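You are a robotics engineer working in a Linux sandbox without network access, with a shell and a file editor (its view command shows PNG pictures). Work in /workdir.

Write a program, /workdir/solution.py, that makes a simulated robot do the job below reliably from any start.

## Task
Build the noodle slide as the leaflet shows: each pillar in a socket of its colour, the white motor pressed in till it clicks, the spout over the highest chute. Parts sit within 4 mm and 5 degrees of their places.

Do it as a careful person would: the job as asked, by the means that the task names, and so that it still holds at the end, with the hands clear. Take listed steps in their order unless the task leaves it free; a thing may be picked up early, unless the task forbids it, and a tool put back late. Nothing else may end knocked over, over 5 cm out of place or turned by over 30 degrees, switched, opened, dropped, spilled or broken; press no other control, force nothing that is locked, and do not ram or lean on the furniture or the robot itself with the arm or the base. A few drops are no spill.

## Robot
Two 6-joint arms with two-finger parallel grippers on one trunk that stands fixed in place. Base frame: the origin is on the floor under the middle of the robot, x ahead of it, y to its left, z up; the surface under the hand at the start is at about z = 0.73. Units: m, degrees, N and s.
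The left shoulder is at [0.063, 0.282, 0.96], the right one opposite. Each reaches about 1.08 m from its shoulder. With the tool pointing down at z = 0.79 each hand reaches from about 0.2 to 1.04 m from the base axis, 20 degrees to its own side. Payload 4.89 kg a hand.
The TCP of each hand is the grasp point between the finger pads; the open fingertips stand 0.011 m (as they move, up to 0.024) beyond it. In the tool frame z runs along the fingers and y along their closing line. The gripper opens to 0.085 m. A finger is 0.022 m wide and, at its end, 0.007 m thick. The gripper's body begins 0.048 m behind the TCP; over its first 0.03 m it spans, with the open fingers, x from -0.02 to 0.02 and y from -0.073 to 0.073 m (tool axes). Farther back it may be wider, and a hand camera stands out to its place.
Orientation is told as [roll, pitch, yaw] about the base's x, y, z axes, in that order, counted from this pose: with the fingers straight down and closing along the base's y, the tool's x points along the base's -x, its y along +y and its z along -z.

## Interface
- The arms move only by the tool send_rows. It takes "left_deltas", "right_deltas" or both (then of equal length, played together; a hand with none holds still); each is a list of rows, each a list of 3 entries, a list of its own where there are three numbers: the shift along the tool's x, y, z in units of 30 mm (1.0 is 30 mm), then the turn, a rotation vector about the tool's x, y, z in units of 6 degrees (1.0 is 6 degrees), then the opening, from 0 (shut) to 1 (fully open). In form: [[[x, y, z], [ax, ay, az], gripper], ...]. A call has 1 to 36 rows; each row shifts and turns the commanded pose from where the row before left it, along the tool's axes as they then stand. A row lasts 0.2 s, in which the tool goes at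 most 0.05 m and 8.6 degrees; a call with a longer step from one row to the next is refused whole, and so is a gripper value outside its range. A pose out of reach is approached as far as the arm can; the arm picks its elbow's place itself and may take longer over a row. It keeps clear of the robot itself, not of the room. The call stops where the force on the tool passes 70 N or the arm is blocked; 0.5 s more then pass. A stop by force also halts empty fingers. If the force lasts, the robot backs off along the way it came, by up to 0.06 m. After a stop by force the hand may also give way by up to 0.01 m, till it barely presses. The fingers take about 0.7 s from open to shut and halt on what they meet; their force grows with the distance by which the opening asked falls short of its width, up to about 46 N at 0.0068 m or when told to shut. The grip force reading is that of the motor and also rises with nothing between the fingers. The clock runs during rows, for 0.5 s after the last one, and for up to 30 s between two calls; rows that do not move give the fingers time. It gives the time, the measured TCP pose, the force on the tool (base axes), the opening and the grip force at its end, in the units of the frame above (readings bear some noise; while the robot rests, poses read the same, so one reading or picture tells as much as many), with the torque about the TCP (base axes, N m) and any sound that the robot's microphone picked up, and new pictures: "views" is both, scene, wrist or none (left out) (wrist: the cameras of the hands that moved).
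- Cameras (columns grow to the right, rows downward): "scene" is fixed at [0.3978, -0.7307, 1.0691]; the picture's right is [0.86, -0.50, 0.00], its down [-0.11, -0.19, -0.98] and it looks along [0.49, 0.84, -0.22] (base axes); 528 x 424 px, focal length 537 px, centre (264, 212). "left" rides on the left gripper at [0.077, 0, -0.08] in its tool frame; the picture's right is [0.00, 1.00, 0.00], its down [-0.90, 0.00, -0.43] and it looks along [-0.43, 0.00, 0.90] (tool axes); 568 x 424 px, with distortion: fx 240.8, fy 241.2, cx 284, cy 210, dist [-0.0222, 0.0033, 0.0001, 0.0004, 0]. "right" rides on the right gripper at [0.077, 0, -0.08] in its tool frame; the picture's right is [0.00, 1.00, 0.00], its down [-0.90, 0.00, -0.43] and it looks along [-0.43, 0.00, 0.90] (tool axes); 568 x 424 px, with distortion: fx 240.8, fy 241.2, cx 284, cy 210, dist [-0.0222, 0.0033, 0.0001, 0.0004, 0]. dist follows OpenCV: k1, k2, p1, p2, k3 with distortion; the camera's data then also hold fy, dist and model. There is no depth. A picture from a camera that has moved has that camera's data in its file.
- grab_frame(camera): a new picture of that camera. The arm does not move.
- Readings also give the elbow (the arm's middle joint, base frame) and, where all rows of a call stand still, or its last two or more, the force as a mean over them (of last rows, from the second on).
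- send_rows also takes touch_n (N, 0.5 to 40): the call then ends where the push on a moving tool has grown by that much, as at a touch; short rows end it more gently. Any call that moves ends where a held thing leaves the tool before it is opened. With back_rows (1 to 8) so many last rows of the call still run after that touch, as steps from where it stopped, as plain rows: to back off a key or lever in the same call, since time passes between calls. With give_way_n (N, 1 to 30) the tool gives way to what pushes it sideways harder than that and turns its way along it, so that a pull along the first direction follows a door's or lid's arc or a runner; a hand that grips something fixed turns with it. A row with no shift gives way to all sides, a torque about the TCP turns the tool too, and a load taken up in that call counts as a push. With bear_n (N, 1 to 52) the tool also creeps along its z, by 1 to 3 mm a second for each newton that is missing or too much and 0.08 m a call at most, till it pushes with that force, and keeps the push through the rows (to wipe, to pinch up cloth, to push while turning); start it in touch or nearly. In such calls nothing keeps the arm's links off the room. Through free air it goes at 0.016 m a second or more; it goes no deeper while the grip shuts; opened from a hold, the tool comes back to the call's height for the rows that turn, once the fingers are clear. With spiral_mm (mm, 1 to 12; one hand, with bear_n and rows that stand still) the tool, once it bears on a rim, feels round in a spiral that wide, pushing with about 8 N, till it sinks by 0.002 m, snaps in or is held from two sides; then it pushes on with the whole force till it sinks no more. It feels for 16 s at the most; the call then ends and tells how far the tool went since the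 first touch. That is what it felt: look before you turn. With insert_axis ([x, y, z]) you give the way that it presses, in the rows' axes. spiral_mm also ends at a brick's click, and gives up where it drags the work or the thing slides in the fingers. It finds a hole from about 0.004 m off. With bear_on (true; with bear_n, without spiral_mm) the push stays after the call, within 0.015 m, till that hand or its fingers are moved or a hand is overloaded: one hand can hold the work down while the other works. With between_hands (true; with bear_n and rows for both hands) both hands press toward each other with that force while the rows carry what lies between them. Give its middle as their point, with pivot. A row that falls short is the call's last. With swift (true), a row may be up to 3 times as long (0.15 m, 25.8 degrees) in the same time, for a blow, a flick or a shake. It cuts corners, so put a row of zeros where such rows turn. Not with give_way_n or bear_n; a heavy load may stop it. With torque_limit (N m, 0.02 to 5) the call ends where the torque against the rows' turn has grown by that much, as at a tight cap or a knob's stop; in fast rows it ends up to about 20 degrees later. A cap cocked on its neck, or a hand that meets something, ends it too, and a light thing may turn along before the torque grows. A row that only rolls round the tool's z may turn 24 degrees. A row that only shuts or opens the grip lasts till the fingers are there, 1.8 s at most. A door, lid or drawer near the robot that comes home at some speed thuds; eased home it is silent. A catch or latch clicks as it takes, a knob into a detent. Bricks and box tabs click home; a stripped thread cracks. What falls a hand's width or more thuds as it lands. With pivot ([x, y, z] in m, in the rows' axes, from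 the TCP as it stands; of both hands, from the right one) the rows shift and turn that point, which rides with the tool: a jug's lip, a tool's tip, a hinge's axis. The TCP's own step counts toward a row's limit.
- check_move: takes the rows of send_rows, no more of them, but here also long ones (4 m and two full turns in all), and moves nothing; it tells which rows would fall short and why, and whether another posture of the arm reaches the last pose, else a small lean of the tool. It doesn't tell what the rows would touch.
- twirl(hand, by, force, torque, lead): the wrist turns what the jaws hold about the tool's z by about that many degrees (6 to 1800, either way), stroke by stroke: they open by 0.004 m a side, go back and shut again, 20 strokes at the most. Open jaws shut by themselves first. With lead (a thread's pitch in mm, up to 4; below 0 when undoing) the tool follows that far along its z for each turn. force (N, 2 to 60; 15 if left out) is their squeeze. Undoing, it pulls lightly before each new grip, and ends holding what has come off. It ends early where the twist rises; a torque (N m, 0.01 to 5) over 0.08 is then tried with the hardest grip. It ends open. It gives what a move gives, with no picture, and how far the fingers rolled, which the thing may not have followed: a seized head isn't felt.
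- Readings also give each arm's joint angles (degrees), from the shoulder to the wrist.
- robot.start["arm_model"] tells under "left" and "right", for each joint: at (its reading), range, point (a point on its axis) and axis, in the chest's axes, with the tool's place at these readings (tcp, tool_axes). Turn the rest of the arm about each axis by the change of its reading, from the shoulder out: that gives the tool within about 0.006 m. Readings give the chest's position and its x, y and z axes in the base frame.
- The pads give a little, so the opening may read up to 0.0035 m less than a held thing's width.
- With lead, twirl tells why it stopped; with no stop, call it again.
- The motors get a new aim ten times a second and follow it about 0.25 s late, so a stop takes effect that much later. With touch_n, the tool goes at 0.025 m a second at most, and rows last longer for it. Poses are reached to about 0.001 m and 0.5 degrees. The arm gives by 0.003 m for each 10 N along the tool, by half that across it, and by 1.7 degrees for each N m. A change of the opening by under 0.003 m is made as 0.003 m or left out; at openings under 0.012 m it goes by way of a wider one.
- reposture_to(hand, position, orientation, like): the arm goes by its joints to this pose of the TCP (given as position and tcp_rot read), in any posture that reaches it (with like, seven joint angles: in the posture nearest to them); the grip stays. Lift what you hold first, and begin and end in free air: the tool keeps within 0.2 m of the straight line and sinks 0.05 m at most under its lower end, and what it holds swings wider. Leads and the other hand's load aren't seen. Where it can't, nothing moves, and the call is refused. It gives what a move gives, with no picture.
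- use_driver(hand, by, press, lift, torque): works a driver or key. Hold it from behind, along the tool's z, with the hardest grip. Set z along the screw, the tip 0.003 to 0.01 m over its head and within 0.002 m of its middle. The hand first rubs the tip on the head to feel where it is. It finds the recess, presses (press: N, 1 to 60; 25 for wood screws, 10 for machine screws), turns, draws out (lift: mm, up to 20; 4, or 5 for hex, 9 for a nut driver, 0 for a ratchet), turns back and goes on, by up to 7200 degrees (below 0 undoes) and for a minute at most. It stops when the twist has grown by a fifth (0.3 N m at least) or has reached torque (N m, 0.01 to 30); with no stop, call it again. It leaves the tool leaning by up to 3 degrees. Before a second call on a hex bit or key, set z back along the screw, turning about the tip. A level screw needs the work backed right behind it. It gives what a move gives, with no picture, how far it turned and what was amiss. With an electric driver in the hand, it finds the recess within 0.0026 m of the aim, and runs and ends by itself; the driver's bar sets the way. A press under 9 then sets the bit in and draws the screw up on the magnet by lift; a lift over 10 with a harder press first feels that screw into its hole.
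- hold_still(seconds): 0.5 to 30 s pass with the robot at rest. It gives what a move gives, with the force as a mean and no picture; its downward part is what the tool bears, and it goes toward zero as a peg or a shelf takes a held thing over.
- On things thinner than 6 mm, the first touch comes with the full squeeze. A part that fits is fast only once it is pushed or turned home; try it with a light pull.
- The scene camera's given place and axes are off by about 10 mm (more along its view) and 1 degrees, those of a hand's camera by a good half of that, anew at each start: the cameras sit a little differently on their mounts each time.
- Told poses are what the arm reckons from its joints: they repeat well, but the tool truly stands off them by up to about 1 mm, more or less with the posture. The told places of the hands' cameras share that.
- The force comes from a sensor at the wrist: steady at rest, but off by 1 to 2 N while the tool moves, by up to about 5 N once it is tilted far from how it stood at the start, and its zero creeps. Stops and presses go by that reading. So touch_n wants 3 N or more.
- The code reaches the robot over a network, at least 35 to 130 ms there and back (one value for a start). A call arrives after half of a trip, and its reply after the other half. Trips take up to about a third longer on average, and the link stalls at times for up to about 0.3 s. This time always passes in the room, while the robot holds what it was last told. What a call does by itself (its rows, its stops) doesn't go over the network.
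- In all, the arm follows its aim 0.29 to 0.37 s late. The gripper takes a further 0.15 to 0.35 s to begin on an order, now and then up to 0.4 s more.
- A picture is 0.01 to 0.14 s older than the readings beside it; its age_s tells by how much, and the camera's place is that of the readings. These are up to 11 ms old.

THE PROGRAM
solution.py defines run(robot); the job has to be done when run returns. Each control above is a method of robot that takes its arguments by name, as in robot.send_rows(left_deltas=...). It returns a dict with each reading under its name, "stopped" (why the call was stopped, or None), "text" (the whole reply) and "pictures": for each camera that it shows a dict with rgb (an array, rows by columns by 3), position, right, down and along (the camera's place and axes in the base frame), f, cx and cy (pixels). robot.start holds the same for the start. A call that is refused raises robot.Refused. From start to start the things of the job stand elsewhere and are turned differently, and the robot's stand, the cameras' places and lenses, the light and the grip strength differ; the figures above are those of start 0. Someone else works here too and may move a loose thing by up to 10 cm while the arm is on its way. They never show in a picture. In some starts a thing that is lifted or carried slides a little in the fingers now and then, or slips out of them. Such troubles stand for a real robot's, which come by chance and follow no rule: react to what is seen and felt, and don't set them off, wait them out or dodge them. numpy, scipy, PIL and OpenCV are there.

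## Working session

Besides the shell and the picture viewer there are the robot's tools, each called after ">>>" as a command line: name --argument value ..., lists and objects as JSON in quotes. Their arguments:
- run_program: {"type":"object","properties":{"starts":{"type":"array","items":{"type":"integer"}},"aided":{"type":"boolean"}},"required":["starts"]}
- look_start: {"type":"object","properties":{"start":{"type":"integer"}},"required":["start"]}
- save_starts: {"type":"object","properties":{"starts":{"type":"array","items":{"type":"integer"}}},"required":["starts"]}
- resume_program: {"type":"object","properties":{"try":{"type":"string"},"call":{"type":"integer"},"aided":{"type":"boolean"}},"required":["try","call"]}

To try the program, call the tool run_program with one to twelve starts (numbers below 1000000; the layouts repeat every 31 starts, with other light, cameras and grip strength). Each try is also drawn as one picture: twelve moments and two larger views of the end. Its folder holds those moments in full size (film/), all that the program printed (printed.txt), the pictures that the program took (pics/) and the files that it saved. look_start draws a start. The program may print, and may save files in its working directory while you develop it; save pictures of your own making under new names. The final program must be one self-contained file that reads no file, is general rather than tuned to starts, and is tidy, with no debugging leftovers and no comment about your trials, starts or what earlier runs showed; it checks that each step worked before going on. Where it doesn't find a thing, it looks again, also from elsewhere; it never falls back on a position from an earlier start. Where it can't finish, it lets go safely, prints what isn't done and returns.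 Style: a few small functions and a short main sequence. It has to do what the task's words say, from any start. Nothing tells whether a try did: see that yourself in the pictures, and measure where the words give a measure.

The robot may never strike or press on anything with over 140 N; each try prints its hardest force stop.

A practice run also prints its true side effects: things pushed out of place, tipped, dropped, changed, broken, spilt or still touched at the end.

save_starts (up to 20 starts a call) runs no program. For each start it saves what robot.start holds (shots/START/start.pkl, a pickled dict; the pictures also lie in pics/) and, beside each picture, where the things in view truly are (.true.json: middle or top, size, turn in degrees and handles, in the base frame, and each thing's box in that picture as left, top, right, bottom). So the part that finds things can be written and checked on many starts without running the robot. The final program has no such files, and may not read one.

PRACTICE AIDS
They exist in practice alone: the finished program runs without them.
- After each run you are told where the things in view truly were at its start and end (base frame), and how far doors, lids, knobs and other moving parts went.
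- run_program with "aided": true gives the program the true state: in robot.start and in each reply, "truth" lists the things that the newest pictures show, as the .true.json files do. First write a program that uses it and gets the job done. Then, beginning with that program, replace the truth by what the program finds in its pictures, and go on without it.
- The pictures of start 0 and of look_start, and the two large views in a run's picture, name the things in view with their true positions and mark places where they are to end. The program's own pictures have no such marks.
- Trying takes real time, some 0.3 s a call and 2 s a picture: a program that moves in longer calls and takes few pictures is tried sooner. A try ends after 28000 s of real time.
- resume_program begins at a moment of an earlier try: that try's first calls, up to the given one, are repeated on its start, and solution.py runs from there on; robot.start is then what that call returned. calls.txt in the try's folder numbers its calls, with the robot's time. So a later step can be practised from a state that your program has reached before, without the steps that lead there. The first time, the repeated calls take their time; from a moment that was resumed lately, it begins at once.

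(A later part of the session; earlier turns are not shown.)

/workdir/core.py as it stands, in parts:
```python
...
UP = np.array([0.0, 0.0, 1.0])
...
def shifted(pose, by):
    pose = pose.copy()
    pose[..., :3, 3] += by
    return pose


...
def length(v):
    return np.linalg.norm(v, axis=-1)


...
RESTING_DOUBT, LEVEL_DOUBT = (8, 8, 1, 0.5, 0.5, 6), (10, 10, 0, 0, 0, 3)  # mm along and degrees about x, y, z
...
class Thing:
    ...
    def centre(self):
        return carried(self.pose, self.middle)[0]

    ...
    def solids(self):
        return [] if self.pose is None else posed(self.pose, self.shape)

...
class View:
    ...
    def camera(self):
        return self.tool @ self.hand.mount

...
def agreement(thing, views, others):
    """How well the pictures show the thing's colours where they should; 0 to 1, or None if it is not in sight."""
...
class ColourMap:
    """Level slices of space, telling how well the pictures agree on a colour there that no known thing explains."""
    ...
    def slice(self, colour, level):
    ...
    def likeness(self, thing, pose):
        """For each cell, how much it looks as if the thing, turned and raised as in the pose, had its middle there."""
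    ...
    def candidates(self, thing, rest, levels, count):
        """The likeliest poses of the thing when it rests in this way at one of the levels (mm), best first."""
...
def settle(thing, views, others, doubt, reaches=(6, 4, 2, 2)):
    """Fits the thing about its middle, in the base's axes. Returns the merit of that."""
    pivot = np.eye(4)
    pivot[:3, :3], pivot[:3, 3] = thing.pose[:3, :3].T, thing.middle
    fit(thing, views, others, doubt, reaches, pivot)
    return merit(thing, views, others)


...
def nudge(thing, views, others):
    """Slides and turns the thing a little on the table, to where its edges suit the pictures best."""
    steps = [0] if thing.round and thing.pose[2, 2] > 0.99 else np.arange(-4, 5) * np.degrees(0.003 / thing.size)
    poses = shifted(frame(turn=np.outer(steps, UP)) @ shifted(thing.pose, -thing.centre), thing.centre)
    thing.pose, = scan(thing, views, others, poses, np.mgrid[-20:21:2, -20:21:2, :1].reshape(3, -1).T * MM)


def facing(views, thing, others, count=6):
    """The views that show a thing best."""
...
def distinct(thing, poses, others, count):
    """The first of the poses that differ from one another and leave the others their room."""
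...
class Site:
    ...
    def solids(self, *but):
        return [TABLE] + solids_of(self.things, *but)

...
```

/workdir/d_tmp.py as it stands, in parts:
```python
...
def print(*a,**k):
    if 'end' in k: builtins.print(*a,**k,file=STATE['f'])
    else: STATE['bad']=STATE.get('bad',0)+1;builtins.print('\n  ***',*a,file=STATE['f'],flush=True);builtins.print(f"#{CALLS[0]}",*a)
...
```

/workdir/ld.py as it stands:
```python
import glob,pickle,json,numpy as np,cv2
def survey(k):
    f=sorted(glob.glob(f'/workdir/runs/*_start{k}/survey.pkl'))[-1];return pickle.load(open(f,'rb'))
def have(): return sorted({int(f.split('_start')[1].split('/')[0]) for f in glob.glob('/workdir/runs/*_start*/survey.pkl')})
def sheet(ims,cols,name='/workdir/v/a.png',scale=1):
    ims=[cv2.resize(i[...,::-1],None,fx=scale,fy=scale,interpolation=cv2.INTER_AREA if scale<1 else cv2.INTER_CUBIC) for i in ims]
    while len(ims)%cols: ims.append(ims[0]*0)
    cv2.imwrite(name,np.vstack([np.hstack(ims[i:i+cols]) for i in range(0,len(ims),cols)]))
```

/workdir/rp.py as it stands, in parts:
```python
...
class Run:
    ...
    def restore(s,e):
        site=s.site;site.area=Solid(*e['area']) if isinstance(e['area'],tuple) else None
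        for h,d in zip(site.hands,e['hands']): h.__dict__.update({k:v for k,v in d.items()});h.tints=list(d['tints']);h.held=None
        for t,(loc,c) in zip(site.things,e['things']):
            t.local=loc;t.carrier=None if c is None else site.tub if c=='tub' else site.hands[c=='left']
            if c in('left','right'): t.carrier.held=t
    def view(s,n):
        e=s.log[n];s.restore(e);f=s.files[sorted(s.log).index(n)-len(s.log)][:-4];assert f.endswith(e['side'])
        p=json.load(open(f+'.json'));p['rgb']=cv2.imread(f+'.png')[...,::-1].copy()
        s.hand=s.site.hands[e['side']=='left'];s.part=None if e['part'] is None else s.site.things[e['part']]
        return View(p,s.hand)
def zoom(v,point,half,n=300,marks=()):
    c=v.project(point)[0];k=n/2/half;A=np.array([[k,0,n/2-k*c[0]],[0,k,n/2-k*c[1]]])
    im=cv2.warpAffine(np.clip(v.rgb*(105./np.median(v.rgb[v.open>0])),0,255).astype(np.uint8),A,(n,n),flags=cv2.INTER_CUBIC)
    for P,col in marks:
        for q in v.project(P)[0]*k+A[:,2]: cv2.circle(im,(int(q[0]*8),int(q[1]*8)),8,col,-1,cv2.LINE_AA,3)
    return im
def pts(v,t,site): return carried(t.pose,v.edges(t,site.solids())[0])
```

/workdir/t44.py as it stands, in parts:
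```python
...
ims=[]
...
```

>>> run_program --starts '[57,58,59,92,74,51,42,45]' --aided true

```text
start 57: the program ran to its end; ended at 1199 s after 543 calls; force stops 0; side effects: none; picture: runs/021_start57/film.png
truly, at the start (base frame, m): noodle slide tub middle [0.756, -0.038, 0.748], turned -88.0 degrees; blue-banded pillar middle [0.874, -0.265, 0.83], turned -90.0 degrees; blue-banded pillar middle [0.874, -0.445, 0.83], turned -90.0 degrees; bamboo chute middle [0.705, 0.255, 0.768], turned -93.0 degrees; white-banded pillar middle [0.798, -0.265, 0.807], turned -90.0 degrees; white-banded pillar middle [0.874, -0.385, 0.807], turned -90.0 degrees; bamboo chute middle [0.775, 0.251, 0.768], turned -93.0 degrees; yellow-banded pillar middle [0.722, -0.325, 0.783], turned -90.0 degrees; yellow-banded pillar middle [0.722, -0.445, 0.783], turned -90.0 degrees; bamboo chute middle [0.845, 0.248, 0.768], turned -93.0 degrees; red-banded pillar middle [0.974, -0.139, 0.755], turned -157.0 degrees; red-banded pillar middle [1.022, -0.288, 0.755], turned 127.0 degrees; bamboo chute middle [0.915, 0.245, 0.768], turned -93.0 degrees; riser pipe middle [0.798, -0.325, 0.798], turned -90.0 degrees; riser pipe middle [0.798, -0.445, 0.798], turned -90.0 degrees; noodle basket middle [0.603, 0.224, 0.75], turned -26.0 degrees
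truly, at the end (base frame, m): noodle slide tub middle [0.756, -0.038, 0.748], turned -88.0 degrees; blue-banded pillar middle [0.842, -0.106, 0.837], turned 60.0 degrees; blue-banded pillar middle [0.841, -0.036, 0.837], turned -29.0 degrees; bamboo chute middle [0.842, -0.053, 0.95], turned -89.0 degrees; white-banded pillar middle [0.789, -0.153, 0.814], turned -119.0 degrees; white-banded pillar middle [0.719, -0.154, 0.814], turned -148.0 degrees; bamboo chute middle [0.772, -0.153, 0.903], turned -179.0 degrees; yellow-banded pillar middle [0.671, -0.03, 0.79], turned -30.0 degrees; yellow-banded pillar middle [0.673, -0.1, 0.79], turned -44.0 degrees; bamboo chute middle [0.672, -0.083, 0.856], turned 91.0 degrees; red-banded pillar middle [0.725, 0.016, 0.767], turned -174.0 degrees; red-banded pillar middle [0.795, 0.018, 0.767], turned 113.0 degrees; bamboo chute middle [0.742, 0.017, 0.809], turned 1.0 degrees; riser pipe middle [0.838, 0.082, 0.831], turned -166.0 degrees; riser pipe middle [0.838, 0.082, 0.931], turned -158.0 degrees; noodle basket middle [0.849, 0.02, 0.762], turned 6.0 degrees
#400 riser: the right hand did not arrive: stopped in row 17 (right hand): the held thing left the tool; the commanded pose is now the measured one
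#543 cpu 137 real 1354 MB 229

start 58: the program ran to its end; ended at 1025 s after 485 calls; force stops 0; side effects: none; picture: runs/021_start58/film.png
truly, at the start (base frame, m): noodle slide tub middle [0.764, 0.174, 0.748], turned 10.0 degrees; blue-banded pillar middle [0.894, -0.046, 0.83], turned -89.0 degrees; blue-banded pillar middle [0.897, -0.226, 0.83], turned -89.0 degrees; bamboo chute middle [0.698, 0.491, 0.768], turned -90.0 degrees; white-banded pillar middle [0.818, -0.047, 0.807], turned -89.0 degrees; white-banded pillar middle [0.896, -0.166, 0.807], turned -89.0 degrees; bamboo chute middle [0.768, 0.492, 0.768], turned -90.0 degrees; yellow-banded pillar middle [0.743, -0.109, 0.783], turned -89.0 degrees; yellow-banded pillar middle [0.745, -0.229, 0.783], turned -89.0 degrees; bamboo chute middle [0.838, 0.493, 0.768], turned -90.0 degrees; red-banded pillar middle [0.592, -0.076, 0.755], turned 159.0 degrees; red-banded pillar middle [0.973, -0.325, 0.755], turned -154.0 degrees; bamboo chute middle [0.908, 0.493, 0.768], turned -90.0 degrees; riser pipe middle [0.819, -0.107, 0.798], turned -89.0 degrees; riser pipe middle [0.821, -0.227, 0.798], turned -89.0 degrees; noodle basket middle [0.612, 0.404, 0.75], turned -89.0 degrees
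truly, at the end (base frame, m): noodle slide tub middle [0.764, 0.174, 0.748], turned 10.0 degrees; blue-banded pillar middle [0.749, 0.258, 0.837], turned -65.0 degrees; blue-banded pillar middle [0.818, 0.27, 0.837], turned -64.0 degrees; bamboo chute middle [0.765, 0.261, 0.95], turned 10.0 degrees; white-banded pillar middle [0.872, 0.224, 0.814], turned -80.0 degrees; white-banded pillar middle [0.884, 0.155, 0.814], turned -170.0 degrees; bamboo chute middle [0.875, 0.207, 0.903], turned -80.0 degrees; yellow-banded pillar middle [0.838, 0.101, 0.79], turned -79.0 degrees; yellow-banded pillar middle [0.769, 0.089, 0.79], turned 146.0 degrees; bamboo chute middle [0.821, 0.098, 0.856], turned -170.0 degrees; red-banded pillar middle [0.703, 0.204, 0.767], turned 125.0 degrees; red-banded pillar middle [0.715, 0.135, 0.767], turned -128.0 degrees; bamboo chute middle [0.712, 0.151, 0.809], turned 100.0 degrees; riser pipe middle [0.632, 0.238, 0.931], turned -64.0 degrees; riser pipe middle [0.633, 0.238, 0.831], turned -34.0 degrees; noodle basket middle [0.693, 0.256, 0.762], turned -155.0 degrees
#485 cpu 94 real 1208 MB 229

start 59: the program ran to its end; ended at 1161 s after 528 calls; force stops 0; side effects: none; picture: runs/021_start59/film.png
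truly, at the start (base frame, m): noodle slide tub middle [0.788, 0.159, 0.748], turned -87.0 degrees; blue-banded pillar middle [0.928, -0.05, 0.83], turned -87.0 degrees; blue-banded pillar middle [0.938, -0.23, 0.83], turned -87.0 degrees; bamboo chute middle [0.773, 0.473, 0.768], turned -91.0 degrees; white-banded pillar middle [0.853, -0.054, 0.807], turned -87.0 degrees; white-banded pillar middle [0.935, -0.17, 0.807], turned -87.0 degrees; bamboo chute middle [0.843, 0.471, 0.768], turned -91.0 degrees; yellow-banded pillar middle [0.78, -0.118, 0.783], turned -87.0 degrees; yellow-banded pillar middle [0.786, -0.238, 0.783], turned -87.0 degrees; bamboo chute middle [0.913, 0.47, 0.768], turned -91.0 degrees; red-banded pillar middle [1.0, 0.087, 0.755], turned -43.0 degrees; red-banded pillar middle [0.642, -0.076, 0.755], turned -148.0 degrees; bamboo chute middle [0.983, 0.468, 0.768], turned -91.0 degrees; riser pipe middle [0.856, -0.114, 0.798], turned -87.0 degrees; riser pipe middle [0.862, -0.234, 0.798], turned -87.0 degrees; noodle basket middle [0.664, 0.436, 0.75], turned 104.0 degrees
truly, at the end (base frame, m): noodle slide tub middle [0.788, 0.159, 0.748], turned -87.0 degrees; blue-banded pillar middle [0.877, 0.094, 0.837], turned -143.0 degrees; blue-banded pillar middle [0.873, 0.165, 0.837], turned -85.0 degrees; bamboo chute middle [0.874, 0.148, 0.95], turned -86.0 degrees; white-banded pillar middle [0.825, 0.046, 0.814], turned -84.0 degrees; white-banded pillar middle [0.755, 0.042, 0.814], turned 52.0 degrees; bamboo chute middle [0.808, 0.045, 0.903], turned -177.0 degrees; yellow-banded pillar middle [0.707, 0.094, 0.79], turned -69.0 degrees; yellow-banded pillar middle [0.703, 0.164, 0.79], turned 7.0 degrees; bamboo chute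 middle [0.706, 0.111, 0.856], turned 93.0 degrees; red-banded pillar middle [0.755, 0.213, 0.767], turned -38.0 degrees; red-banded pillar middle [0.825, 0.217, 0.767], turned -135.0 degrees; bamboo chute middle [0.771, 0.214, 0.809], turned 3.0 degrees; riser pipe middle [0.866, 0.282, 0.931], turned -98.0 degrees; riser pipe middle [0.866, 0.282, 0.831], turned -101.0 degrees; noodle basket middle [0.878, 0.22, 0.762], turned 92.0 degrees
#51 basket: it is not where it was
#528 cpu 110 real 1291 MB 244

start 92: the program ran to its end; ended at 1582 s after 724 calls; force stops 0; side effects: none; picture: runs/021_start92/film.png
truly, at the start (base frame, m): noodle slide tub middle [0.853, -0.017, 0.748], turned -95.0 degrees; blue-banded pillar middle [0.924, -0.265, 0.83], turned -90.0 degrees; blue-banded pillar middle [0.924, -0.445, 0.83], turned -90.0 degrees; bamboo chute middle [0.748, 0.295, 0.768], turned -94.0 degrees; white-banded pillar middle [0.848, -0.265, 0.807], turned -90.0 degrees; white-banded pillar middle [0.924, -0.385, 0.807], turned -90.0 degrees; bamboo chute middle [0.818, 0.29, 0.768], turned -94.0 degrees; yellow-banded pillar middle [0.772, -0.325, 0.783], turned -90.0 degrees; yellow-banded pillar middle [0.772, -0.445, 0.783], turned -90.0 degrees; bamboo chute middle [0.888, 0.285, 0.768], turned -94.0 degrees; red-banded pillar middle [1.1, -0.163, 0.755], turned -122.0 degrees; red-banded pillar middle [1.048, -0.159, 0.755], turned -43.0 degrees; bamboo chute middle [0.958, 0.28, 0.768], turned -94.0 degrees; riser pipe middle [0.848, -0.325, 0.798], turned -90.0 degrees; riser pipe middle [0.848, -0.445, 0.798], turned -90.0 degrees; noodle basket middle [0.657, 0.294, 0.75], turned -27.0 degrees
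truly, at the end (base frame, m): noodle slide tub middle [0.853, -0.017, 0.748], turned -95.0 degrees; blue-banded pillar middle [0.931, -0.093, 0.837], turned -110.0 degrees; blue-banded pillar middle [0.937, -0.024, 0.837], turned -63.0 degrees; bamboo chute middle [0.936, -0.04, 0.95], turned -96.0 degrees; white-banded pillar middle [0.803, -0.128, 0.814], turned -110.0 degrees; white-banded pillar middle [0.873, -0.134, 0.814], turned -80.0 degrees; bamboo chute middle [0.856, -0.132, 0.903], turned 175.0 degrees; yellow-banded pillar middle [0.769, 0.0, 0.79], turned -5.0 degrees; yellow-banded pillar middle [0.763, -0.069, 0.79], turned -50.0 degrees; bamboo chute middle [0.765, -0.053, 0.856], turned 85.0 degrees; red-banded pillar middle [0.897, 0.035, 0.767], turned -92.0 degrees; red-banded pillar middle [0.828, 0.041, 0.767], turned -44.0 degrees; bamboo chute middle [0.844, 0.04, 0.809], turned -5.0 degrees; riser pipe middle [0.948, 0.094, 0.931], turned -115.0 degrees; riser pipe middle [0.948, 0.094, 0.831], turned -35.0 degrees; noodle basket middle [0.951, 0.03, 0.762], turned -16.0 degrees
#561 riser: the tub is not where it was
#724 cpu 180 real 1751 MB 229

start 74: the program ran to its end; ended at 1300 s after 576 calls; force stops 0; side effects: none; picture: runs/021_start74/film.png
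truly, at the start (base frame, m): noodle slide tub middle [0.833, 0.133, 0.748], turned -86.0 degrees; blue-banded pillar middle [0.924, -0.115, 0.83], turned -90.0 degrees; blue-banded pillar middle [0.924, -0.295, 0.83], turned -90.0 degrees; bamboo chute middle [0.758, 0.452, 0.768], turned -95.0 degrees; white-banded pillar middle [0.848, -0.115, 0.807], turned -90.0 degrees; white-banded pillar middle [0.924, -0.235, 0.807], turned -90.0 degrees; bamboo chute middle [0.827, 0.445, 0.768], turned -95.0 degrees; yellow-banded pillar middle [0.772, -0.175, 0.783], turned -90.0 degrees; yellow-banded pillar middle [0.772, -0.295, 0.783], turned -90.0 degrees; bamboo chute middle [0.897, 0.439, 0.768], turned -95.0 degrees; red-banded pillar middle [0.993, -0.242, 0.755], turned -117.0 degrees; red-banded pillar middle [0.626, -0.215, 0.755], turned 136.0 degrees; bamboo chute middle [0.967, 0.433, 0.768], turned -95.0 degrees; riser pipe middle [0.848, -0.175, 0.798], turned -90.0 degrees; riser pipe middle [0.848, -0.295, 0.798], turned -90.0 degrees; noodle basket middle [0.62, 0.196, 0.75], turned -131.0 degrees
truly, at the end (base frame, m): noodle slide tub middle [0.833, 0.133, 0.748], turned -86.0 degrees; blue-banded pillar middle [0.922, 0.069, 0.837], turned -136.0 degrees; blue-banded pillar middle [0.917, 0.139, 0.837], turned -50.0 degrees; bamboo chute middle [0.919, 0.122, 0.95], turned -86.0 degrees; white-banded pillar middle [0.871, 0.02, 0.814], turned -75.0 degrees; white-banded pillar middle [0.801, 0.015, 0.814], turned -119.0 degrees; bamboo chute middle [0.832, 0.059, 0.832], turned 180.0 degrees; yellow-banded pillar middle [0.75, 0.067, 0.791], turned -101.0 degrees; yellow-banded pillar middle [0.748, 0.137, 0.79], turned -23.0 degrees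; bamboo chute middle [0.745, 0.083, 0.857], turned 88.0 degrees; red-banded pillar middle [0.869, 0.191, 0.767], turned 175.0 degrees; red-banded pillar middle [0.799, 0.186, 0.767], turned 170.0 degrees; bamboo chute middle [0.816, 0.187, 0.809], turned 4.0 degrees; riser pipe middle [0.909, 0.257, 0.931], turned -115.0 degrees; riser pipe middle [0.909, 0.257, 0.831], turned -88.0 degrees; noodle basket middle [0.921, 0.195, 0.762], turned -82.0 degrees
#329 blue pillar: it has shifted
#335 blue pillar: the left hand did not arrive: out of reach
#576 cpu 137 real 1465 MB 231

start 51: the program ran to its end; ended at 1209 s after 546 calls; force stops 0; side effects: none; picture: runs/021_start51/film.png
truly, at the start (base frame, m): noodle slide tub middle [0.802, 0.022, 0.748], turned -84.0 degrees; blue-banded pillar middle [0.874, -0.215, 0.83], turned -90.0 degrees; blue-banded pillar middle [0.874, -0.395, 0.83], turned -90.0 degrees; bamboo chute middle [0.726, 0.325, 0.768], turned -90.0 degrees; white-banded pillar middle [0.798, -0.215, 0.807], turned -90.0 degrees; white-banded pillar middle [0.874, -0.335, 0.807], turned -90.0 degrees; bamboo chute middle [0.796, 0.324, 0.768], turned -90.0 degrees; yellow-banded pillar middle [0.722, -0.275, 0.783], turned -90.0 degrees; yellow-banded pillar middle [0.722, -0.395, 0.783], turned -90.0 degrees; bamboo chute middle [0.866, 0.324, 0.768], turned -90.0 degrees; red-banded pillar middle [0.993, -0.307, 0.755], turned 149.0 degrees; red-banded pillar middle [0.59, -0.123, 0.755], turned -76.0 degrees; bamboo chute middle [0.936, 0.323, 0.768], turned -90.0 degrees; riser pipe middle [0.798, -0.275, 0.798], turned -90.0 degrees; riser pipe middle [0.798, -0.395, 0.798], turned -90.0 degrees; noodle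 basket middle [0.619, 0.287, 0.75], turned 86.0 degrees
truly, at the end (base frame, m): noodle slide tub middle [0.802, 0.022, 0.748], turned -84.0 degrees; blue-banded pillar middle [0.887, 0.03, 0.837], turned -69.0 degrees; blue-banded pillar middle [0.893, -0.039, 0.837], turned -143.0 degrees; bamboo chute middle [0.889, 0.014, 0.95], turned -84.0 degrees; white-banded pillar middle [0.844, -0.09, 0.814], turned -100.0 degrees; white-banded pillar middle [0.774, -0.096, 0.814], turned -40.0 degrees; bamboo chute middle [0.827, -0.091, 0.903], turned -174.0 degrees; yellow-banded pillar middle [0.724, -0.046, 0.79], turned -55.0 degrees; yellow-banded pillar middle [0.716, 0.023, 0.79], turned 21.0 degrees; bamboo chute middle [0.722, -0.03, 0.856], turned 95.0 degrees; red-banded pillar middle [0.767, 0.074, 0.767], turned 111.0 degrees; red-banded pillar middle [0.837, 0.081, 0.767], turned -55.0 degrees; bamboo chute middle [0.784, 0.076, 0.809], turned 6.0 degrees; riser pipe middle [0.874, 0.148, 0.831], turned -70.0 degrees; riser pipe middle [0.874, 0.148, 0.931], turned -39.0 degrees; noodle basket middle [0.889, 0.087, 0.762], turned 121.0 degrees
#419 spout: it is not where it was
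#494 dish: it is not where it was
#546 cpu 110 real 1327 MB 229

start 42: the program ran to its end; ended at 802 s after 285 calls; force stops 0; side effects: none; picture: runs/021_start42/film.png
truly, at the start (base frame, m): noodle slide tub middle [0.71, 0.075, 0.748], turned -90.0 degrees; blue-banded pillar middle [0.832, -0.143, 0.83], turned -87.0 degrees; blue-banded pillar middle [0.842, -0.323, 0.83], turned -87.0 degrees; bamboo chute middle [0.667, 0.372, 0.768], turned -77.0 degrees; white-banded pillar middle [0.756, -0.147, 0.807], turned -87.0 degrees; white-banded pillar middle [0.839, -0.263, 0.807], turned -87.0 degrees; bamboo chute middle [0.735, 0.388, 0.768], turned -77.0 degrees; yellow-banded pillar middle [0.684, -0.211, 0.783], turned -87.0 degrees; yellow-banded pillar middle [0.69, -0.331, 0.783], turned -87.0 degrees; bamboo chute middle [0.804, 0.403, 0.768], turned -77.0 degrees; red-banded pillar middle [0.581, -0.415, 0.755], turned 165.0 degrees; red-banded pillar middle [0.662, -0.4, 0.755], turned -158.0 degrees; bamboo chute middle [0.872, 0.419, 0.768], turned -77.0 degrees; riser pipe middle [0.76, -0.207, 0.798], turned -87.0 degrees; riser pipe middle [0.766, -0.327, 0.798], turned -87.0 degrees; noodle basket middle [0.561, 0.299, 0.75], turned -83.0 degrees
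truly, at the end (base frame, m): noodle slide tub middle [0.71, 0.075, 0.748], turned -90.0 degrees; blue-banded pillar middle [0.832, -0.143, 0.83], turned -87.0 degrees; blue-banded pillar middle [0.842, -0.323, 0.83], turned -87.0 degrees; bamboo chute middle [0.667, 0.372, 0.768], turned -77.0 degrees; white-banded pillar middle [0.756, -0.147, 0.807], turned -87.0 degrees; white-banded pillar middle [0.839, -0.263, 0.807], turned -87.0 degrees; bamboo chute middle [0.735, 0.388, 0.768], turned -77.0 degrees; yellow-banded pillar middle [0.684, -0.211, 0.783], turned -87.0 degrees; yellow-banded pillar middle [0.69, -0.331, 0.783], turned -87.0 degrees; bamboo chute middle [0.804, 0.403, 0.768], turned -77.0 degrees; red-banded pillar middle [0.581, -0.415, 0.755], turned 165.0 degrees; red-banded pillar middle [0.662, -0.4, 0.755], turned -158.0 degrees; bamboo chute middle [0.872, 0.419, 0.768], turned -77.0 degrees; riser pipe middle [0.76, -0.207, 0.798], turned -87.0 degrees; riser pipe middle [0.766, -0.327, 0.798], turned -87.0 degrees; noodle basket middle [0.803, 0.131, 0.762], turned -68.0 degrees
#77 basket: the fingers met something
#79 basket: it is not where it was
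#140 motor: it is not where it was
#176 motor: it is not where it was
#212 motor: it is not where it was
#248 motor: it is not where it was
#284 motor: it is not where it was
#285 enough
#285 cpu 209 real 838 MB 290

start 45: the program ran to its end; ended at 1099 s after 493 calls; force stops 0; side effects: none; picture: runs/021_start45/film.png
truly, at the start (base frame, m): noodle slide tub middle [0.746, 0.061, 0.748], turned -84.0 degrees; blue-banded pillar middle [0.889, -0.154, 0.83], turned -88.0 degrees; blue-banded pillar middle [0.896, -0.334, 0.83], turned -88.0 degrees; bamboo chute middle [0.71, 0.385, 0.768], turned -76.0 degrees; white-banded pillar middle [0.814, -0.157, 0.807], turned -88.0 degrees; white-banded pillar middle [0.894, -0.274, 0.807], turned -88.0 degrees; bamboo chute middle [0.778, 0.401, 0.768], turned -76.0 degrees; yellow-banded pillar middle [0.74, -0.22, 0.783], turned -88.0 degrees; yellow-banded pillar middle [0.744, -0.34, 0.783], turned -88.0 degrees; bamboo chute middle [0.846, 0.418, 0.768], turned -76.0 degrees; red-banded pillar middle [0.836, -0.442, 0.755], turned 160.0 degrees; red-banded pillar middle [0.993, -0.049, 0.755], turned -133.0 degrees; bamboo chute middle [0.914, 0.434, 0.768], turned -76.0 degrees; riser pipe middle [0.816, -0.217, 0.798], turned -88.0 degrees; riser pipe middle [0.82, -0.337, 0.798], turned -88.0 degrees; noodle basket middle [0.608, 0.304, 0.75], turned -8.0 degrees
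truly, at the end (base frame, m): noodle slide tub middle [0.746, 0.061, 0.748], turned -84.0 degrees; blue-banded pillar middle [0.831, 0.071, 0.837], turned -7.0 degrees; blue-banded pillar middle [0.838, 0.001, 0.837], turned 27.0 degrees; bamboo chute middle [0.832, 0.054, 0.95], turned -84.0 degrees; white-banded pillar middle [0.789, -0.05, 0.814], turned -81.0 degrees; white-banded pillar middle [0.719, -0.057, 0.814], turned 54.0 degrees; bamboo chute middle [0.772, -0.052, 0.903], turned -174.0 degrees; yellow-banded pillar middle [0.668, -0.008, 0.79], turned -51.0 degrees; yellow-banded pillar middle [0.661, 0.062, 0.79], turned 9.0 degrees; bamboo chute middle [0.666, 0.008, 0.856], turned 96.0 degrees; red-banded pillar middle [0.78, 0.12, 0.767], turned -164.0 degrees; red-banded pillar middle [0.71, 0.112, 0.767], turned -120.0 degrees; bamboo chute middle [0.727, 0.115, 0.809], turned 6.0 degrees; riser pipe middle [0.817, 0.188, 0.931], turned -112.0 degrees; riser pipe middle [0.817, 0.188, 0.831], turned -97.0 degrees; noodle basket middle [0.833, 0.127, 0.762], turned 54.0 degrees
#493 cpu 95 real 1266 MB 230
```

```bash
cd /workdir; cat runs/021_start74/log.txt | cut -c1-420 | sed -n '1,80p'
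```

```text
tub73 lea49 bla38 blu51 blu38 whi50 whi47 yel51 yel44 dis58 red48 red47 chu59 chu58 chu56 chu53 ris45 ris44 mot45 bas55 spo38 pil66 chu43 
#41 97s basket l0/0 [619.5 196.3 750.5]  ght#45:52/0.2/0d f6:0.5 ght#49:46/0.4/0d f30:0.2 hold#54:48/0.4/0.0d w57.3 
    put hold#56:51/0.1/0.1d tub:73/0.1 f5:5.8 tub:73/0.3 ted#62:56/0.2/0d miss0.2/0.2 
#62 161s motor l0/0 [668.1 550.7 755.4]  ght#65:61/0.3/0d f6:0.7 ght#69:61/0.3/0d f30:0.8 hold#73:58/0.2/0.1d w45.1 
    put hold#75:46/0.1/0.0d tub:70/0.5 f14:6.7 tub:70/0.4 ted#84:56/1.7/0d miss1.7/0.2 f10:6.3 <#88 heard: snap > bear30 [-0.2 -0.2 -1.4] F [-8.8  2.1 29.5] 
#93 222s red pillar l0/0 [ 625.8 -215.6  755.2]  ght#96:57/0.2/0d f6:1.0 ght#100:56/0.1/0d f30:0.5 hold#104:52/0.5/-0.8d w24.1 
    put hold#106:54/0.9/0.6d tub:75/0.7 f14:4.6 tub:76/0.3 ted#114:52/1.0/0d miss1.0/0.3 
#114 264s blue pillar r7/7 [ 923.9 -295.9  830.8] STATION ght#118:62/0.3/0d f6:0.3 ght#120:63/0.3/0d f30:0.4 hold#125:62/0.5/0.1d w24.1 
    put hold#127:61/0.4/0.1d pil:72/0.1 f14:5.4 pil:71/0.1 ted#136:63/2.5/0d miss2.5/0.1 
#136 322s red pillar r38/38 [ 992.8 -241.9  755.9]  ght#138:60/0.5/0d f6:1.2 ght#142:61/0.2/1d f30:0.6 SLID#147:52/0.7/-2.6d w22.6 
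    put hold#149:53/0.1/-0.4d tub:72/0.2 hold#152:54/0.3/0.4d tub:70/0.2 f14:6.6 tub:70/0.2 ted#161:57/0.8/1d miss0.8/1.1 
#161 374s chute l0/0 [966.7 432.7 769.3]  ght#165:64/0.6/0d f6:0.7 ght#169:59/0.4/0d f30:0.5 hold#173:48/0.4/-0.0d w41.4 
    put hold#175:36/0.3/0.0d tub:75/0.6 f14:5.8 tub:76/0.3 ted#185:58/0.9/0d miss0.9/0.2 
#185 426s yellow pillar r15/15 [ 772.  -295.4  783.2]  ght#188:66/0.8/0d f6:0.7 ght#191:63/1.1/0d f30:0.3 hold#196:56/0.6/-0.4d w24.1 
    put hold#198:53/0.3/-0.1d tub:74/0.4 f14:5.8 tub:72/0.2 ted#206:59/1.2/0d miss1.2/0.1 
#206 475s yellow pillar l15/15 [ 771.8 -175.8  783.3]  ght#210:64/0.3/0d f6:0.7 ght#214:62/0.8/0d f30:0.5 hold#219:56/0.6/-0.3d w23.7 
    put hold#221:55/0.5/-0.4d tub:72/0.2 f14:6.2 tub:75/0.3 ted#230:60/0.3/0d miss0.3/0.2 
#230 528s chute l0/0 [897.1 438.6 769.2]  ght#233:63/0.7/0d f6:0.3 ght#237:59/0.3/0d f30:0.3 hold#242:46/0.7/0.0d w41.4 
    put hold#245:39/0.0/0.0d tub:68/0.3 f14:5.7 tub:70/0.2 ted#254:61/0.7/0d miss0.7/0.1 
#254 578s white pillar r6/7 [ 923.4 -236.2  807.1]  ght#257:64/0.7/0d f6:0.7 ght#260:64/0.7/0d f30:0.8 SLID#265:66/19.2/-0.4d w24.1 
    put hold#267:54/0.1/0.0d tub:66/0.3 f14:5.3 tub:69/0.2 ted#275:46/1.1/1d miss1.1/0.7 
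#275 625s white pillar r15/15 [ 847.3 -114.9  807.1]  ght#277:62/0.9/0d f6:0.7 ght#281:61/0.5/0d f30:0.4 hold#285:59/0.3/-0.2d w24.1 
    put hold#287:59/0.2/-0.0d tub:67/0.3 f14:5.7 tub:64/0.7 ted#295:58/1.3/0d miss1.3/0.5 
#295 660s chute l15/15 [827.7 445.1 769.2]  ght#298:65/0.5/0d f6:0.2 ght#302:60/0.2/0d f30:0.7 hold#307:44/0.4/-0.0d w41.4 
    put hold#309:38/0.0/0.0d tub:65/0.7 f14:5.8 tub:69/0.2 ted#317:57/1.1/0d miss1.1/0.2 
#317 706s blue pillar l38/38 [ 923.4 -115.7  830.9]  ght#320:62/0.5/0d f6:0.3 ght#322:62/0.1/0d f30:0.8 SLID#327:67/27.7/-0.1d w23.7 
    put 
  TRUTH#329 white [869.  29. 815.] tilt8 off [ 1.9 -8.7 -1. ] 
  TRUTH#329 white [803.  10. 815.] tilt6 off [-1.9  5.2 -1. ] 
  TRUTH#329 chute [848.  40. 905.] tilt25 off [  6.1 -20.9  -2.1] SLID#329:24/5.0/-12.5d 
  TRUTH#329 blue [924.  44. 887.] tilt18 off [-0.7  1.3 -3.4] tub:58/0.3 
  *** blue pillar: it has shifted

    put 
  TRUTH#331 white [869.  25. 816.] tilt5 off [ 2.5 -4.6 -2. ] 
  TRUTH#331 chute [846.  36. 908.] tilt37 off [  8.7 -16.9  -5.1] SLID#331:25/10.3/-9.0d 
  TRUTH#331 blue [931.  51. 888.] tilt18 off [ -0.9  -0.5 -12.6] tub:59/0.1 
  TRUTH#334 chute [832.  59. 833.] tilt132 off [ 22.4 -40.   69.9] 
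  TRUTH#334 chute [745.  83. 857.] tilt4 off [ 6.3  0.6 -1.1] SLID#334:58/19.1/-9.7d tub:47/0.1 
  *** blue pillar: the left hand did not arrive: out of reach

    put hold#337:63/0.5/0.1d pil:70/0.5 f14:4.5 pil:67/0.3 ted#344:62/0.8/0d miss0.8/0.4 
#344 765s blue pillar l30/30 [ 772.1 -115.5  830.5]  ght#346:64/1.1/0d f6:0.9 ght#350:63/0.4/0d f30:0.2 hold#353:68/0.4/-0.4d w24.1 
    put hold#355:65/0.4/-0.0d tub:28/0.2 f14:5.8 tub:40/0.4 ted#362:66/0.7/0d miss0.7/0.1 
#362 805s blue pillar l22/22 [ 772.  -235.4  830.5]  ght#364:61/1.2/0d f6:1.0 ght#368:63/0.8/0d f30:1.0 hold#373:64/0.3/-0.1d w24.1 
    put hold#375:64/0.4/-0.2d tub:45/0.3 f14:5.4 tub:40/0.2 ted#383:64/0.8/0d miss0.8/0.3 
#383 849s chute l30/30 [757.9 451.3 768.8]  ght#386:55/0.4/0d f6:0.3 ght#389:53/0.3/0d f30:0.6 hold#393:41/0.1/-0.2d w41.4 
    put hold#395:49/0.1/0.1d tub:31/0.3 f14:5.7 tub:38/0.4 ted#403:58/0.8/0d miss0.8/0.1 
#403 890s riser l45/45 [ 847.9 -295.6  798.1]  ght#406:58/1.0/0d f6:0.8 ght#410:57/0.4/0d f30:0.4 hold#415:56/0.6/0.3d w27.8 
    put hold#418:47/0.6/0.4d tub:27/0.2 mot:58/0.1 f14:6.1 tub:30/0.4 mot:63/0.5 ted#427:39/1.7/1d miss1.7/0.8 
#427 945s riser l30/30 [ 847.8 -175.5  798. ]  ght#429:64/1.0/0d f6:1.3 ght#433:60/0.6/0d f30:0.5 hold#438:53/0.6/0.2d w27.8 
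    put hold#440:48/0.3/0.3d tub:44/0.3 ris:64/0.9 f14:5.8 tub:43/0.1 ris:60/0.9 ted#448:52/0.3/0d miss0.3/0.4 
#448 992s black pillar r15/15 [ 923.1 -175.1  854.4] STATION ght#451:58/1.4/0d f6:0.6 ght#455:61/0.4/0d f30:1.0 hold#458:57/0.3/0.1d w24.1 
    put hold#460:57/0.1/-0.0d pil:82/0.6 f14:29.2 
  !#464 stopped in row 10 (right hand): it sank and bears again, or is held from two sides; the commanded pose is now the measured one F [ 0.  -0.5  1.1] w 24.1 bear12 [  1.1  -3.1 -23.8] F [ 0.  -0.5  1.1] pil:81/0.3 ted#467:58/0.5/0d miss0.5/0.4 
#467 1038s spout r40/40 [1047.3 -151.3  740.9] STATION ght#470:52/0.1/0d f6:0.4 ght#473:57/0.0/0d f30:0.9 hold#477:57/0.5/0.2d w27.8 
    put SLID#480:44/0.7/-3.3d hold#483:43/1.2/-1.7d f5:4.0 ted#489:42/1.0/1d miss1.0/0.7 
#489 1102s spout l40/50 [ 700.3 -259.3  769.3] STATION ght#492:60/0.9/0d f6:0.2 ght#496:48/0.1/0d f30:0.7 hold#500:36/0.4/-0.0d w27.8 
    put hold#502:47/0.3/-0.4d ris:12/1.6 f14:4.6 ris:57/1.1 ted#509:52/0.6/0d miss0.6/0.5 
#509 1157s spout l15/15 [934.7 258.1 999.5]  ght#511:33/1.0/0d f6:1.0 ght#515:32/0.3/0d f30:0.7 hold#519:23/0.4/0.7d w27.8 
    put hold#521:42/0.1/0.1d tub:41/0.2 ris:67/0.4 f14:5.5 tub:43/0.7 ris:55/0.9 ted#529:47/1.0/0d miss1.0/0.2 
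#529 1197s black pillar r22/22 [ 923.9 -295.3  854. ]  ght#533:57/0.5/0d f6:0.7 ght#537:59/0.7/0d f30:0.9 hold#541:58/0.2/-0.0d w24.1 
    put hold#543:53/0.3/0.0d tub:44/0.6 f14:5.6 tub:33/0.1 ted#552:53/0.9/0d miss0.9/0.3 
#552 1247s dish r11/30 [ 686.8 -363.4  746. ]  ght#555:74/0.2/1d f6:0.5 ght#559:69/0.3/1d f30:0.7 hold#564:64/0.7/-0.2d w54.8 
    put hold#566:63/0.2/-0.2d tub:48/0.3 bla:53/0.8 f14:5.7 tub:35/0.2 bla:59/0.7 ted#574:74/0.5/0d miss0.5/0.3 
  *** cpu 137 real 1465 MB 231
```

```bash
cd /workdir && cat runs/021_start42/log.txt | cut -c1-420
```

```text
tub73 lea56 bla47 blu53 blu48 whi56 whi53 yel51 yel52 dis63 red53 red47 chu52 chu51 chu49 chu51 ris57 ris61 mot20 bas55 spo52 pil71 chu50 
#70 201s basket l0/0 [561.2 299.4 751. ]  ght#73:53/0.9/0d f6:13.6 
  *** basket: the fingers met something

#77 227s basket l0/0 [561.3 298.5 750.9]  
  TRUTH#79 basket [576. 374. 750.] tilt0 off [-14.7 -75.5   0.9] ght#79:1/2.8/0d 
  *** basket: it is not where it was

  FIND#117 basket (array([576. , 374.6, 750.7]), 0, np.float64(0.61)) cpu 76 
#117 348s basket l0/0 [576.  374.6 750.7]  ght#121:58/0.5/0d f6:1.0 ght#125:56/0.1/0d f30:0.2 hold#130:59/0.6/0.2d w56.8 
    put hold#132:53/0.1/-0.1d tub:71/0.5 f5:5.9 tub:72/0.1 ted#137:60/0.5/0d miss0.5/0.2 
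#137 392s motor l63/30 [575.7 538.  758.5] STATION ght#140:22/2.5/0d 
  *** motor: it is not where it was

  FIND#172 motor (array([577.7, 538.8, 757.2]), 169, np.float64(0.39)) cpu 13 
#172 494s motor l60/30 [577.7 538.8 757.2] STATION ght#176:23/3.9/0d 
  *** motor: it is not where it was

  FIND#208 motor (array([577.4, 539.6, 755.5]), 169, np.float64(0.39)) cpu 13 
#208 592s motor l60/30 [577.4 539.6 755.5] STATION ght#212:24/5.1/0d 
  *** motor: it is not where it was

  FIND#244 motor (array([577.6, 539.1, 755.7]), 170, np.float64(0.38)) cpu 13 
#244 686s motor l60/30 [577.6 539.1 755.7] STATION ght#248:24/4.3/0d 
  *** motor: it is not where it was

  FIND#280 motor (array([577.9, 540. , 754.7]), 171, np.float64(0.39)) cpu 12 
#280 782s motor l57/30 [577.9 540.  754.7] STATION ght#284:18/3.2/1d 
  *** motor: it is not where it was

  *** enough

  *** cpu 209 real 838 MB 290
```

```bash
cd /workdir && cat t44.py; cat > t57.py <<'EOF'
from rp import *
R=Run('021_start42');ims=[]
ns=[n for n in sorted(R.log) if n<=176]
V={n:R.view(n) for n in ns}
R.restore(R.marks[172]);s=R.site;m=s.kit['motor'][0]
best=facing(list(V.values()),m,s.solids(m),12)
for v in best:
    ims.append(zoom(v,m.centre,.06*240/length(v.camera[:3,3]-m.centre),300,[(pts(v,m,s),(255,0,0))]))
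sheet(ims,4)
print([n for n in V if V[n] in best],m.merit)
for name,pose in (('found',m.pose),('upright',shifted(np.eye(4),(*m.centre[:2],.73)))):
    m.pose=pose;nudge(m,best[:6],s.solids(m));print(name,settle(m,best[:6],s.solids(m),RESTING_DOUBT),m.centre,m.pose[:3,2],agreement(m,best[:6],s.solids(m)))
EOF
python t57.py
```

```text
from rp import *
ims=[]
for a in sys.argv[1:]:
    run,ns=a.split(':');R=Run(run)
    for n in map(int,ns.split(',')):
        v=R.view(n);t=R.part;s=R.site
        if t.pose is None: continue
        b=s.kit['black'][0]
        m=[(pts(v,t,s),(255,0,0))]+([(pts(v,b,s),(0,255,255))] if b.pose is not None else [])
        ims+= [zoom(v,t.centre,70,330),zoom(v,t.centre,70,330,m)]
        print(n,t.name,'merit %.2f agree %.2f'%(merit(t,[v],s.solids(t)),agreement(t,[v],s.solids(t)) or 0))
sheet(ims,4)
[28, 60, 66, 68, 70, 92, 121, 140, 145, 147, 153, 176] 0.0
found 0.3075492839637813 [0.58 0.54 0.75] [ 0.03 -0.19 -0.98] 0.6342592592592593
upright 0.48352215908529655 [0.58 0.54 0.76] [0.   0.01 1.  ] 0.5195311167945438
```

View /workdir/v/a.png

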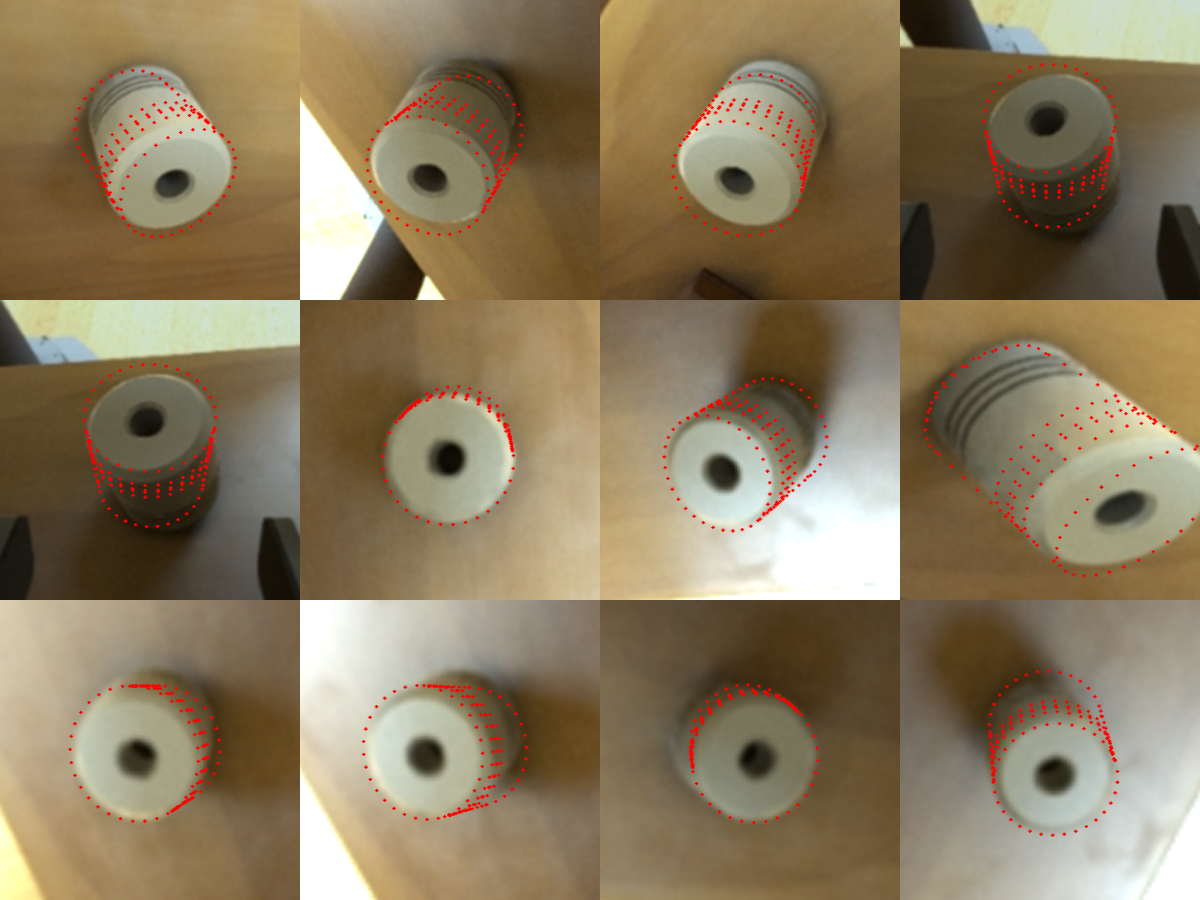

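```bash
cd /workdir && cat t49.py; cat > t58.py <<'EOF'
from rp import *
R=Run('021_start42')
ns=[n for n in sorted(R.log) if n<=70];print(ns,[R.log[n]['fn'] for n in ns])
V=[R.view(n) for n in ns]
R.restore(R.marks[70]);s=R.site;m=s.kit['motor'][0];print(m.centre,m.pose[:3,2])
ims=[]
for k in (16,24,len(V)):
    known=s.solids(m);C=ColourMap(V[:k],known)
    cand=distinct(m,C.candidates(m,m.rests[0],[0],30),known,30);print(k,[(p[:2,3]*1e3).round().tolist() for p in cand])
    ims+=[np.dstack([np.clip(x,0,255).astype(np.uint8)]*3)[::-1,::-1] for x in (C.slice('white',195)[70:-70,70:-70]*255,C.slice('cream',195)[70:-70,70:-70]*255,C.likeness(m,shifted(np.eye(4),.73*UP))*1000)]
    m.pose=shifted(np.eye(4),(.577,.539,.73));c=facing(V[:k],m,known);nudge(m,c,known);print(settle(m,c,known,RESTING_DOUBT),agreement(m,c,known))
sheet(ims,3)
EOF
python t58.py
```

```text
from rp import *
c=make_chute();print(len(c.grips),(c.grips['width']<.01).sum(),c.grips['fee'][c.grips['width']<.01])
for name in sys.argv[1:]:
    R=Run(name);first=min(R.marks);V=[R.view(n) for n in sorted(R.log) if n<=first][:20]
    R.restore(R.marks[first]);s=R.site;old=[t.pose for t in s.things]
    for t in s.things[1:]: t.pose=None
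    s.take_stock(V,s.kit)
    print(name,*[f"{t.name[:3]}{int(t.merit*100) if t.pose is not None else '--'}" for t in s.things[1:-2]],s.kit['spout'][0].centre)
[5, 7, 9, 11, 13, 16, 18, 20, 22, 24, 26, 28, 30, 32, 35, 37, 39, 41, 43, 45, 47, 49, 51, 53, 55, 58, 60, 62, 64, 66, 68, 70] ['look', 'look', 'look', 'look', 'look', 'look', 'look', 'look', 'look', 'look', 'look', 'look', 'look', 'look', 'look', 'look', 'look', 'look', 'look', 'look', 'look', 'look', 'look', 'look', 'look', 'look', 'look', 'look', 'look', 'look', 'look', 'look']
[0.58 0.54 0.76] [ 0.05 -0.2  -0.98]
16 [[374.0, -282.0], [374.0, -334.0], [374.0, 822.0], [470.0, -726.0], [1226.0, -82.0], [374.0, -358.0], [374.0, -210.0], [1226.0, -26.0], [1226.0, 2.0], [578.0, 542.0], [374.0, -398.0], [374.0, 474.0], [1226.0, -398.0], [378.0, -146.0], [374.0, 742.0], [374.0, -98.0], [374.0, -78.0], [374.0, 318.0], [386.0, -174.0], [1226.0, 50.0], [1226.0, 70.0], [374.0, -526.0], [374.0, -190.0], [374.0, 774.0], [374.0, 186.0], [1226.0, -346.0], [374.0, 406.0], [1226.0, 126.0], [434.0, -118.0]]
0.4116850874634 0.6108733624454148
24 [[1226.0, -74.0], [374.0, -282.0], [374.0, -334.0], [1226.0, -38.0], [374.0, -358.0], [374.0, -398.0], [1226.0, 2.0], [1226.0, 70.0], [1226.0, 50.0], [374.0, 822.0], [374.0, -526.0], [470.0, -726.0], [374.0, -158.0], [1226.0, -150.0], [390.0, -170.0], [1226.0, 154.0], [1226.0, 106.0], [1226.0, -306.0], [1226.0, -398.0], [374.0, 474.0], [1226.0, -346.0], [374.0, -78.0], [374.0, -98.0], [578.0, 542.0], [374.0, 742.0], [374.0, 314.0], [1226.0, -422.0], [374.0, 406.0], [426.0, -198.0]]
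0.4116850874634 0.6108733624454148
32 [[374.0, -334.0], [374.0, -282.0], [374.0, -358.0], [374.0, -398.0], [1226.0, -62.0], [374.0, -158.0], [578.0, 542.0], [1226.0, -6.0], [374.0, -526.0], [1226.0, 70.0], [374.0, 474.0], [1226.0, -98.0], [1226.0, 154.0], [374.0, -102.0], [1226.0, 114.0], [1226.0, 50.0], [374.0, -78.0], [374.0, -570.0], [374.0, 822.0], [374.0, 738.0], [1226.0, -286.0], [1226.0, -306.0], [1226.0, -150.0], [1226.0, -398.0], [434.0, -726.0], [374.0, -210.0], [466.0, -726.0], [1226.0, -346.0], [422.0, -194.0], [1226.0, -246.0]]
0.5035809252333964 0.5621401752190238
```

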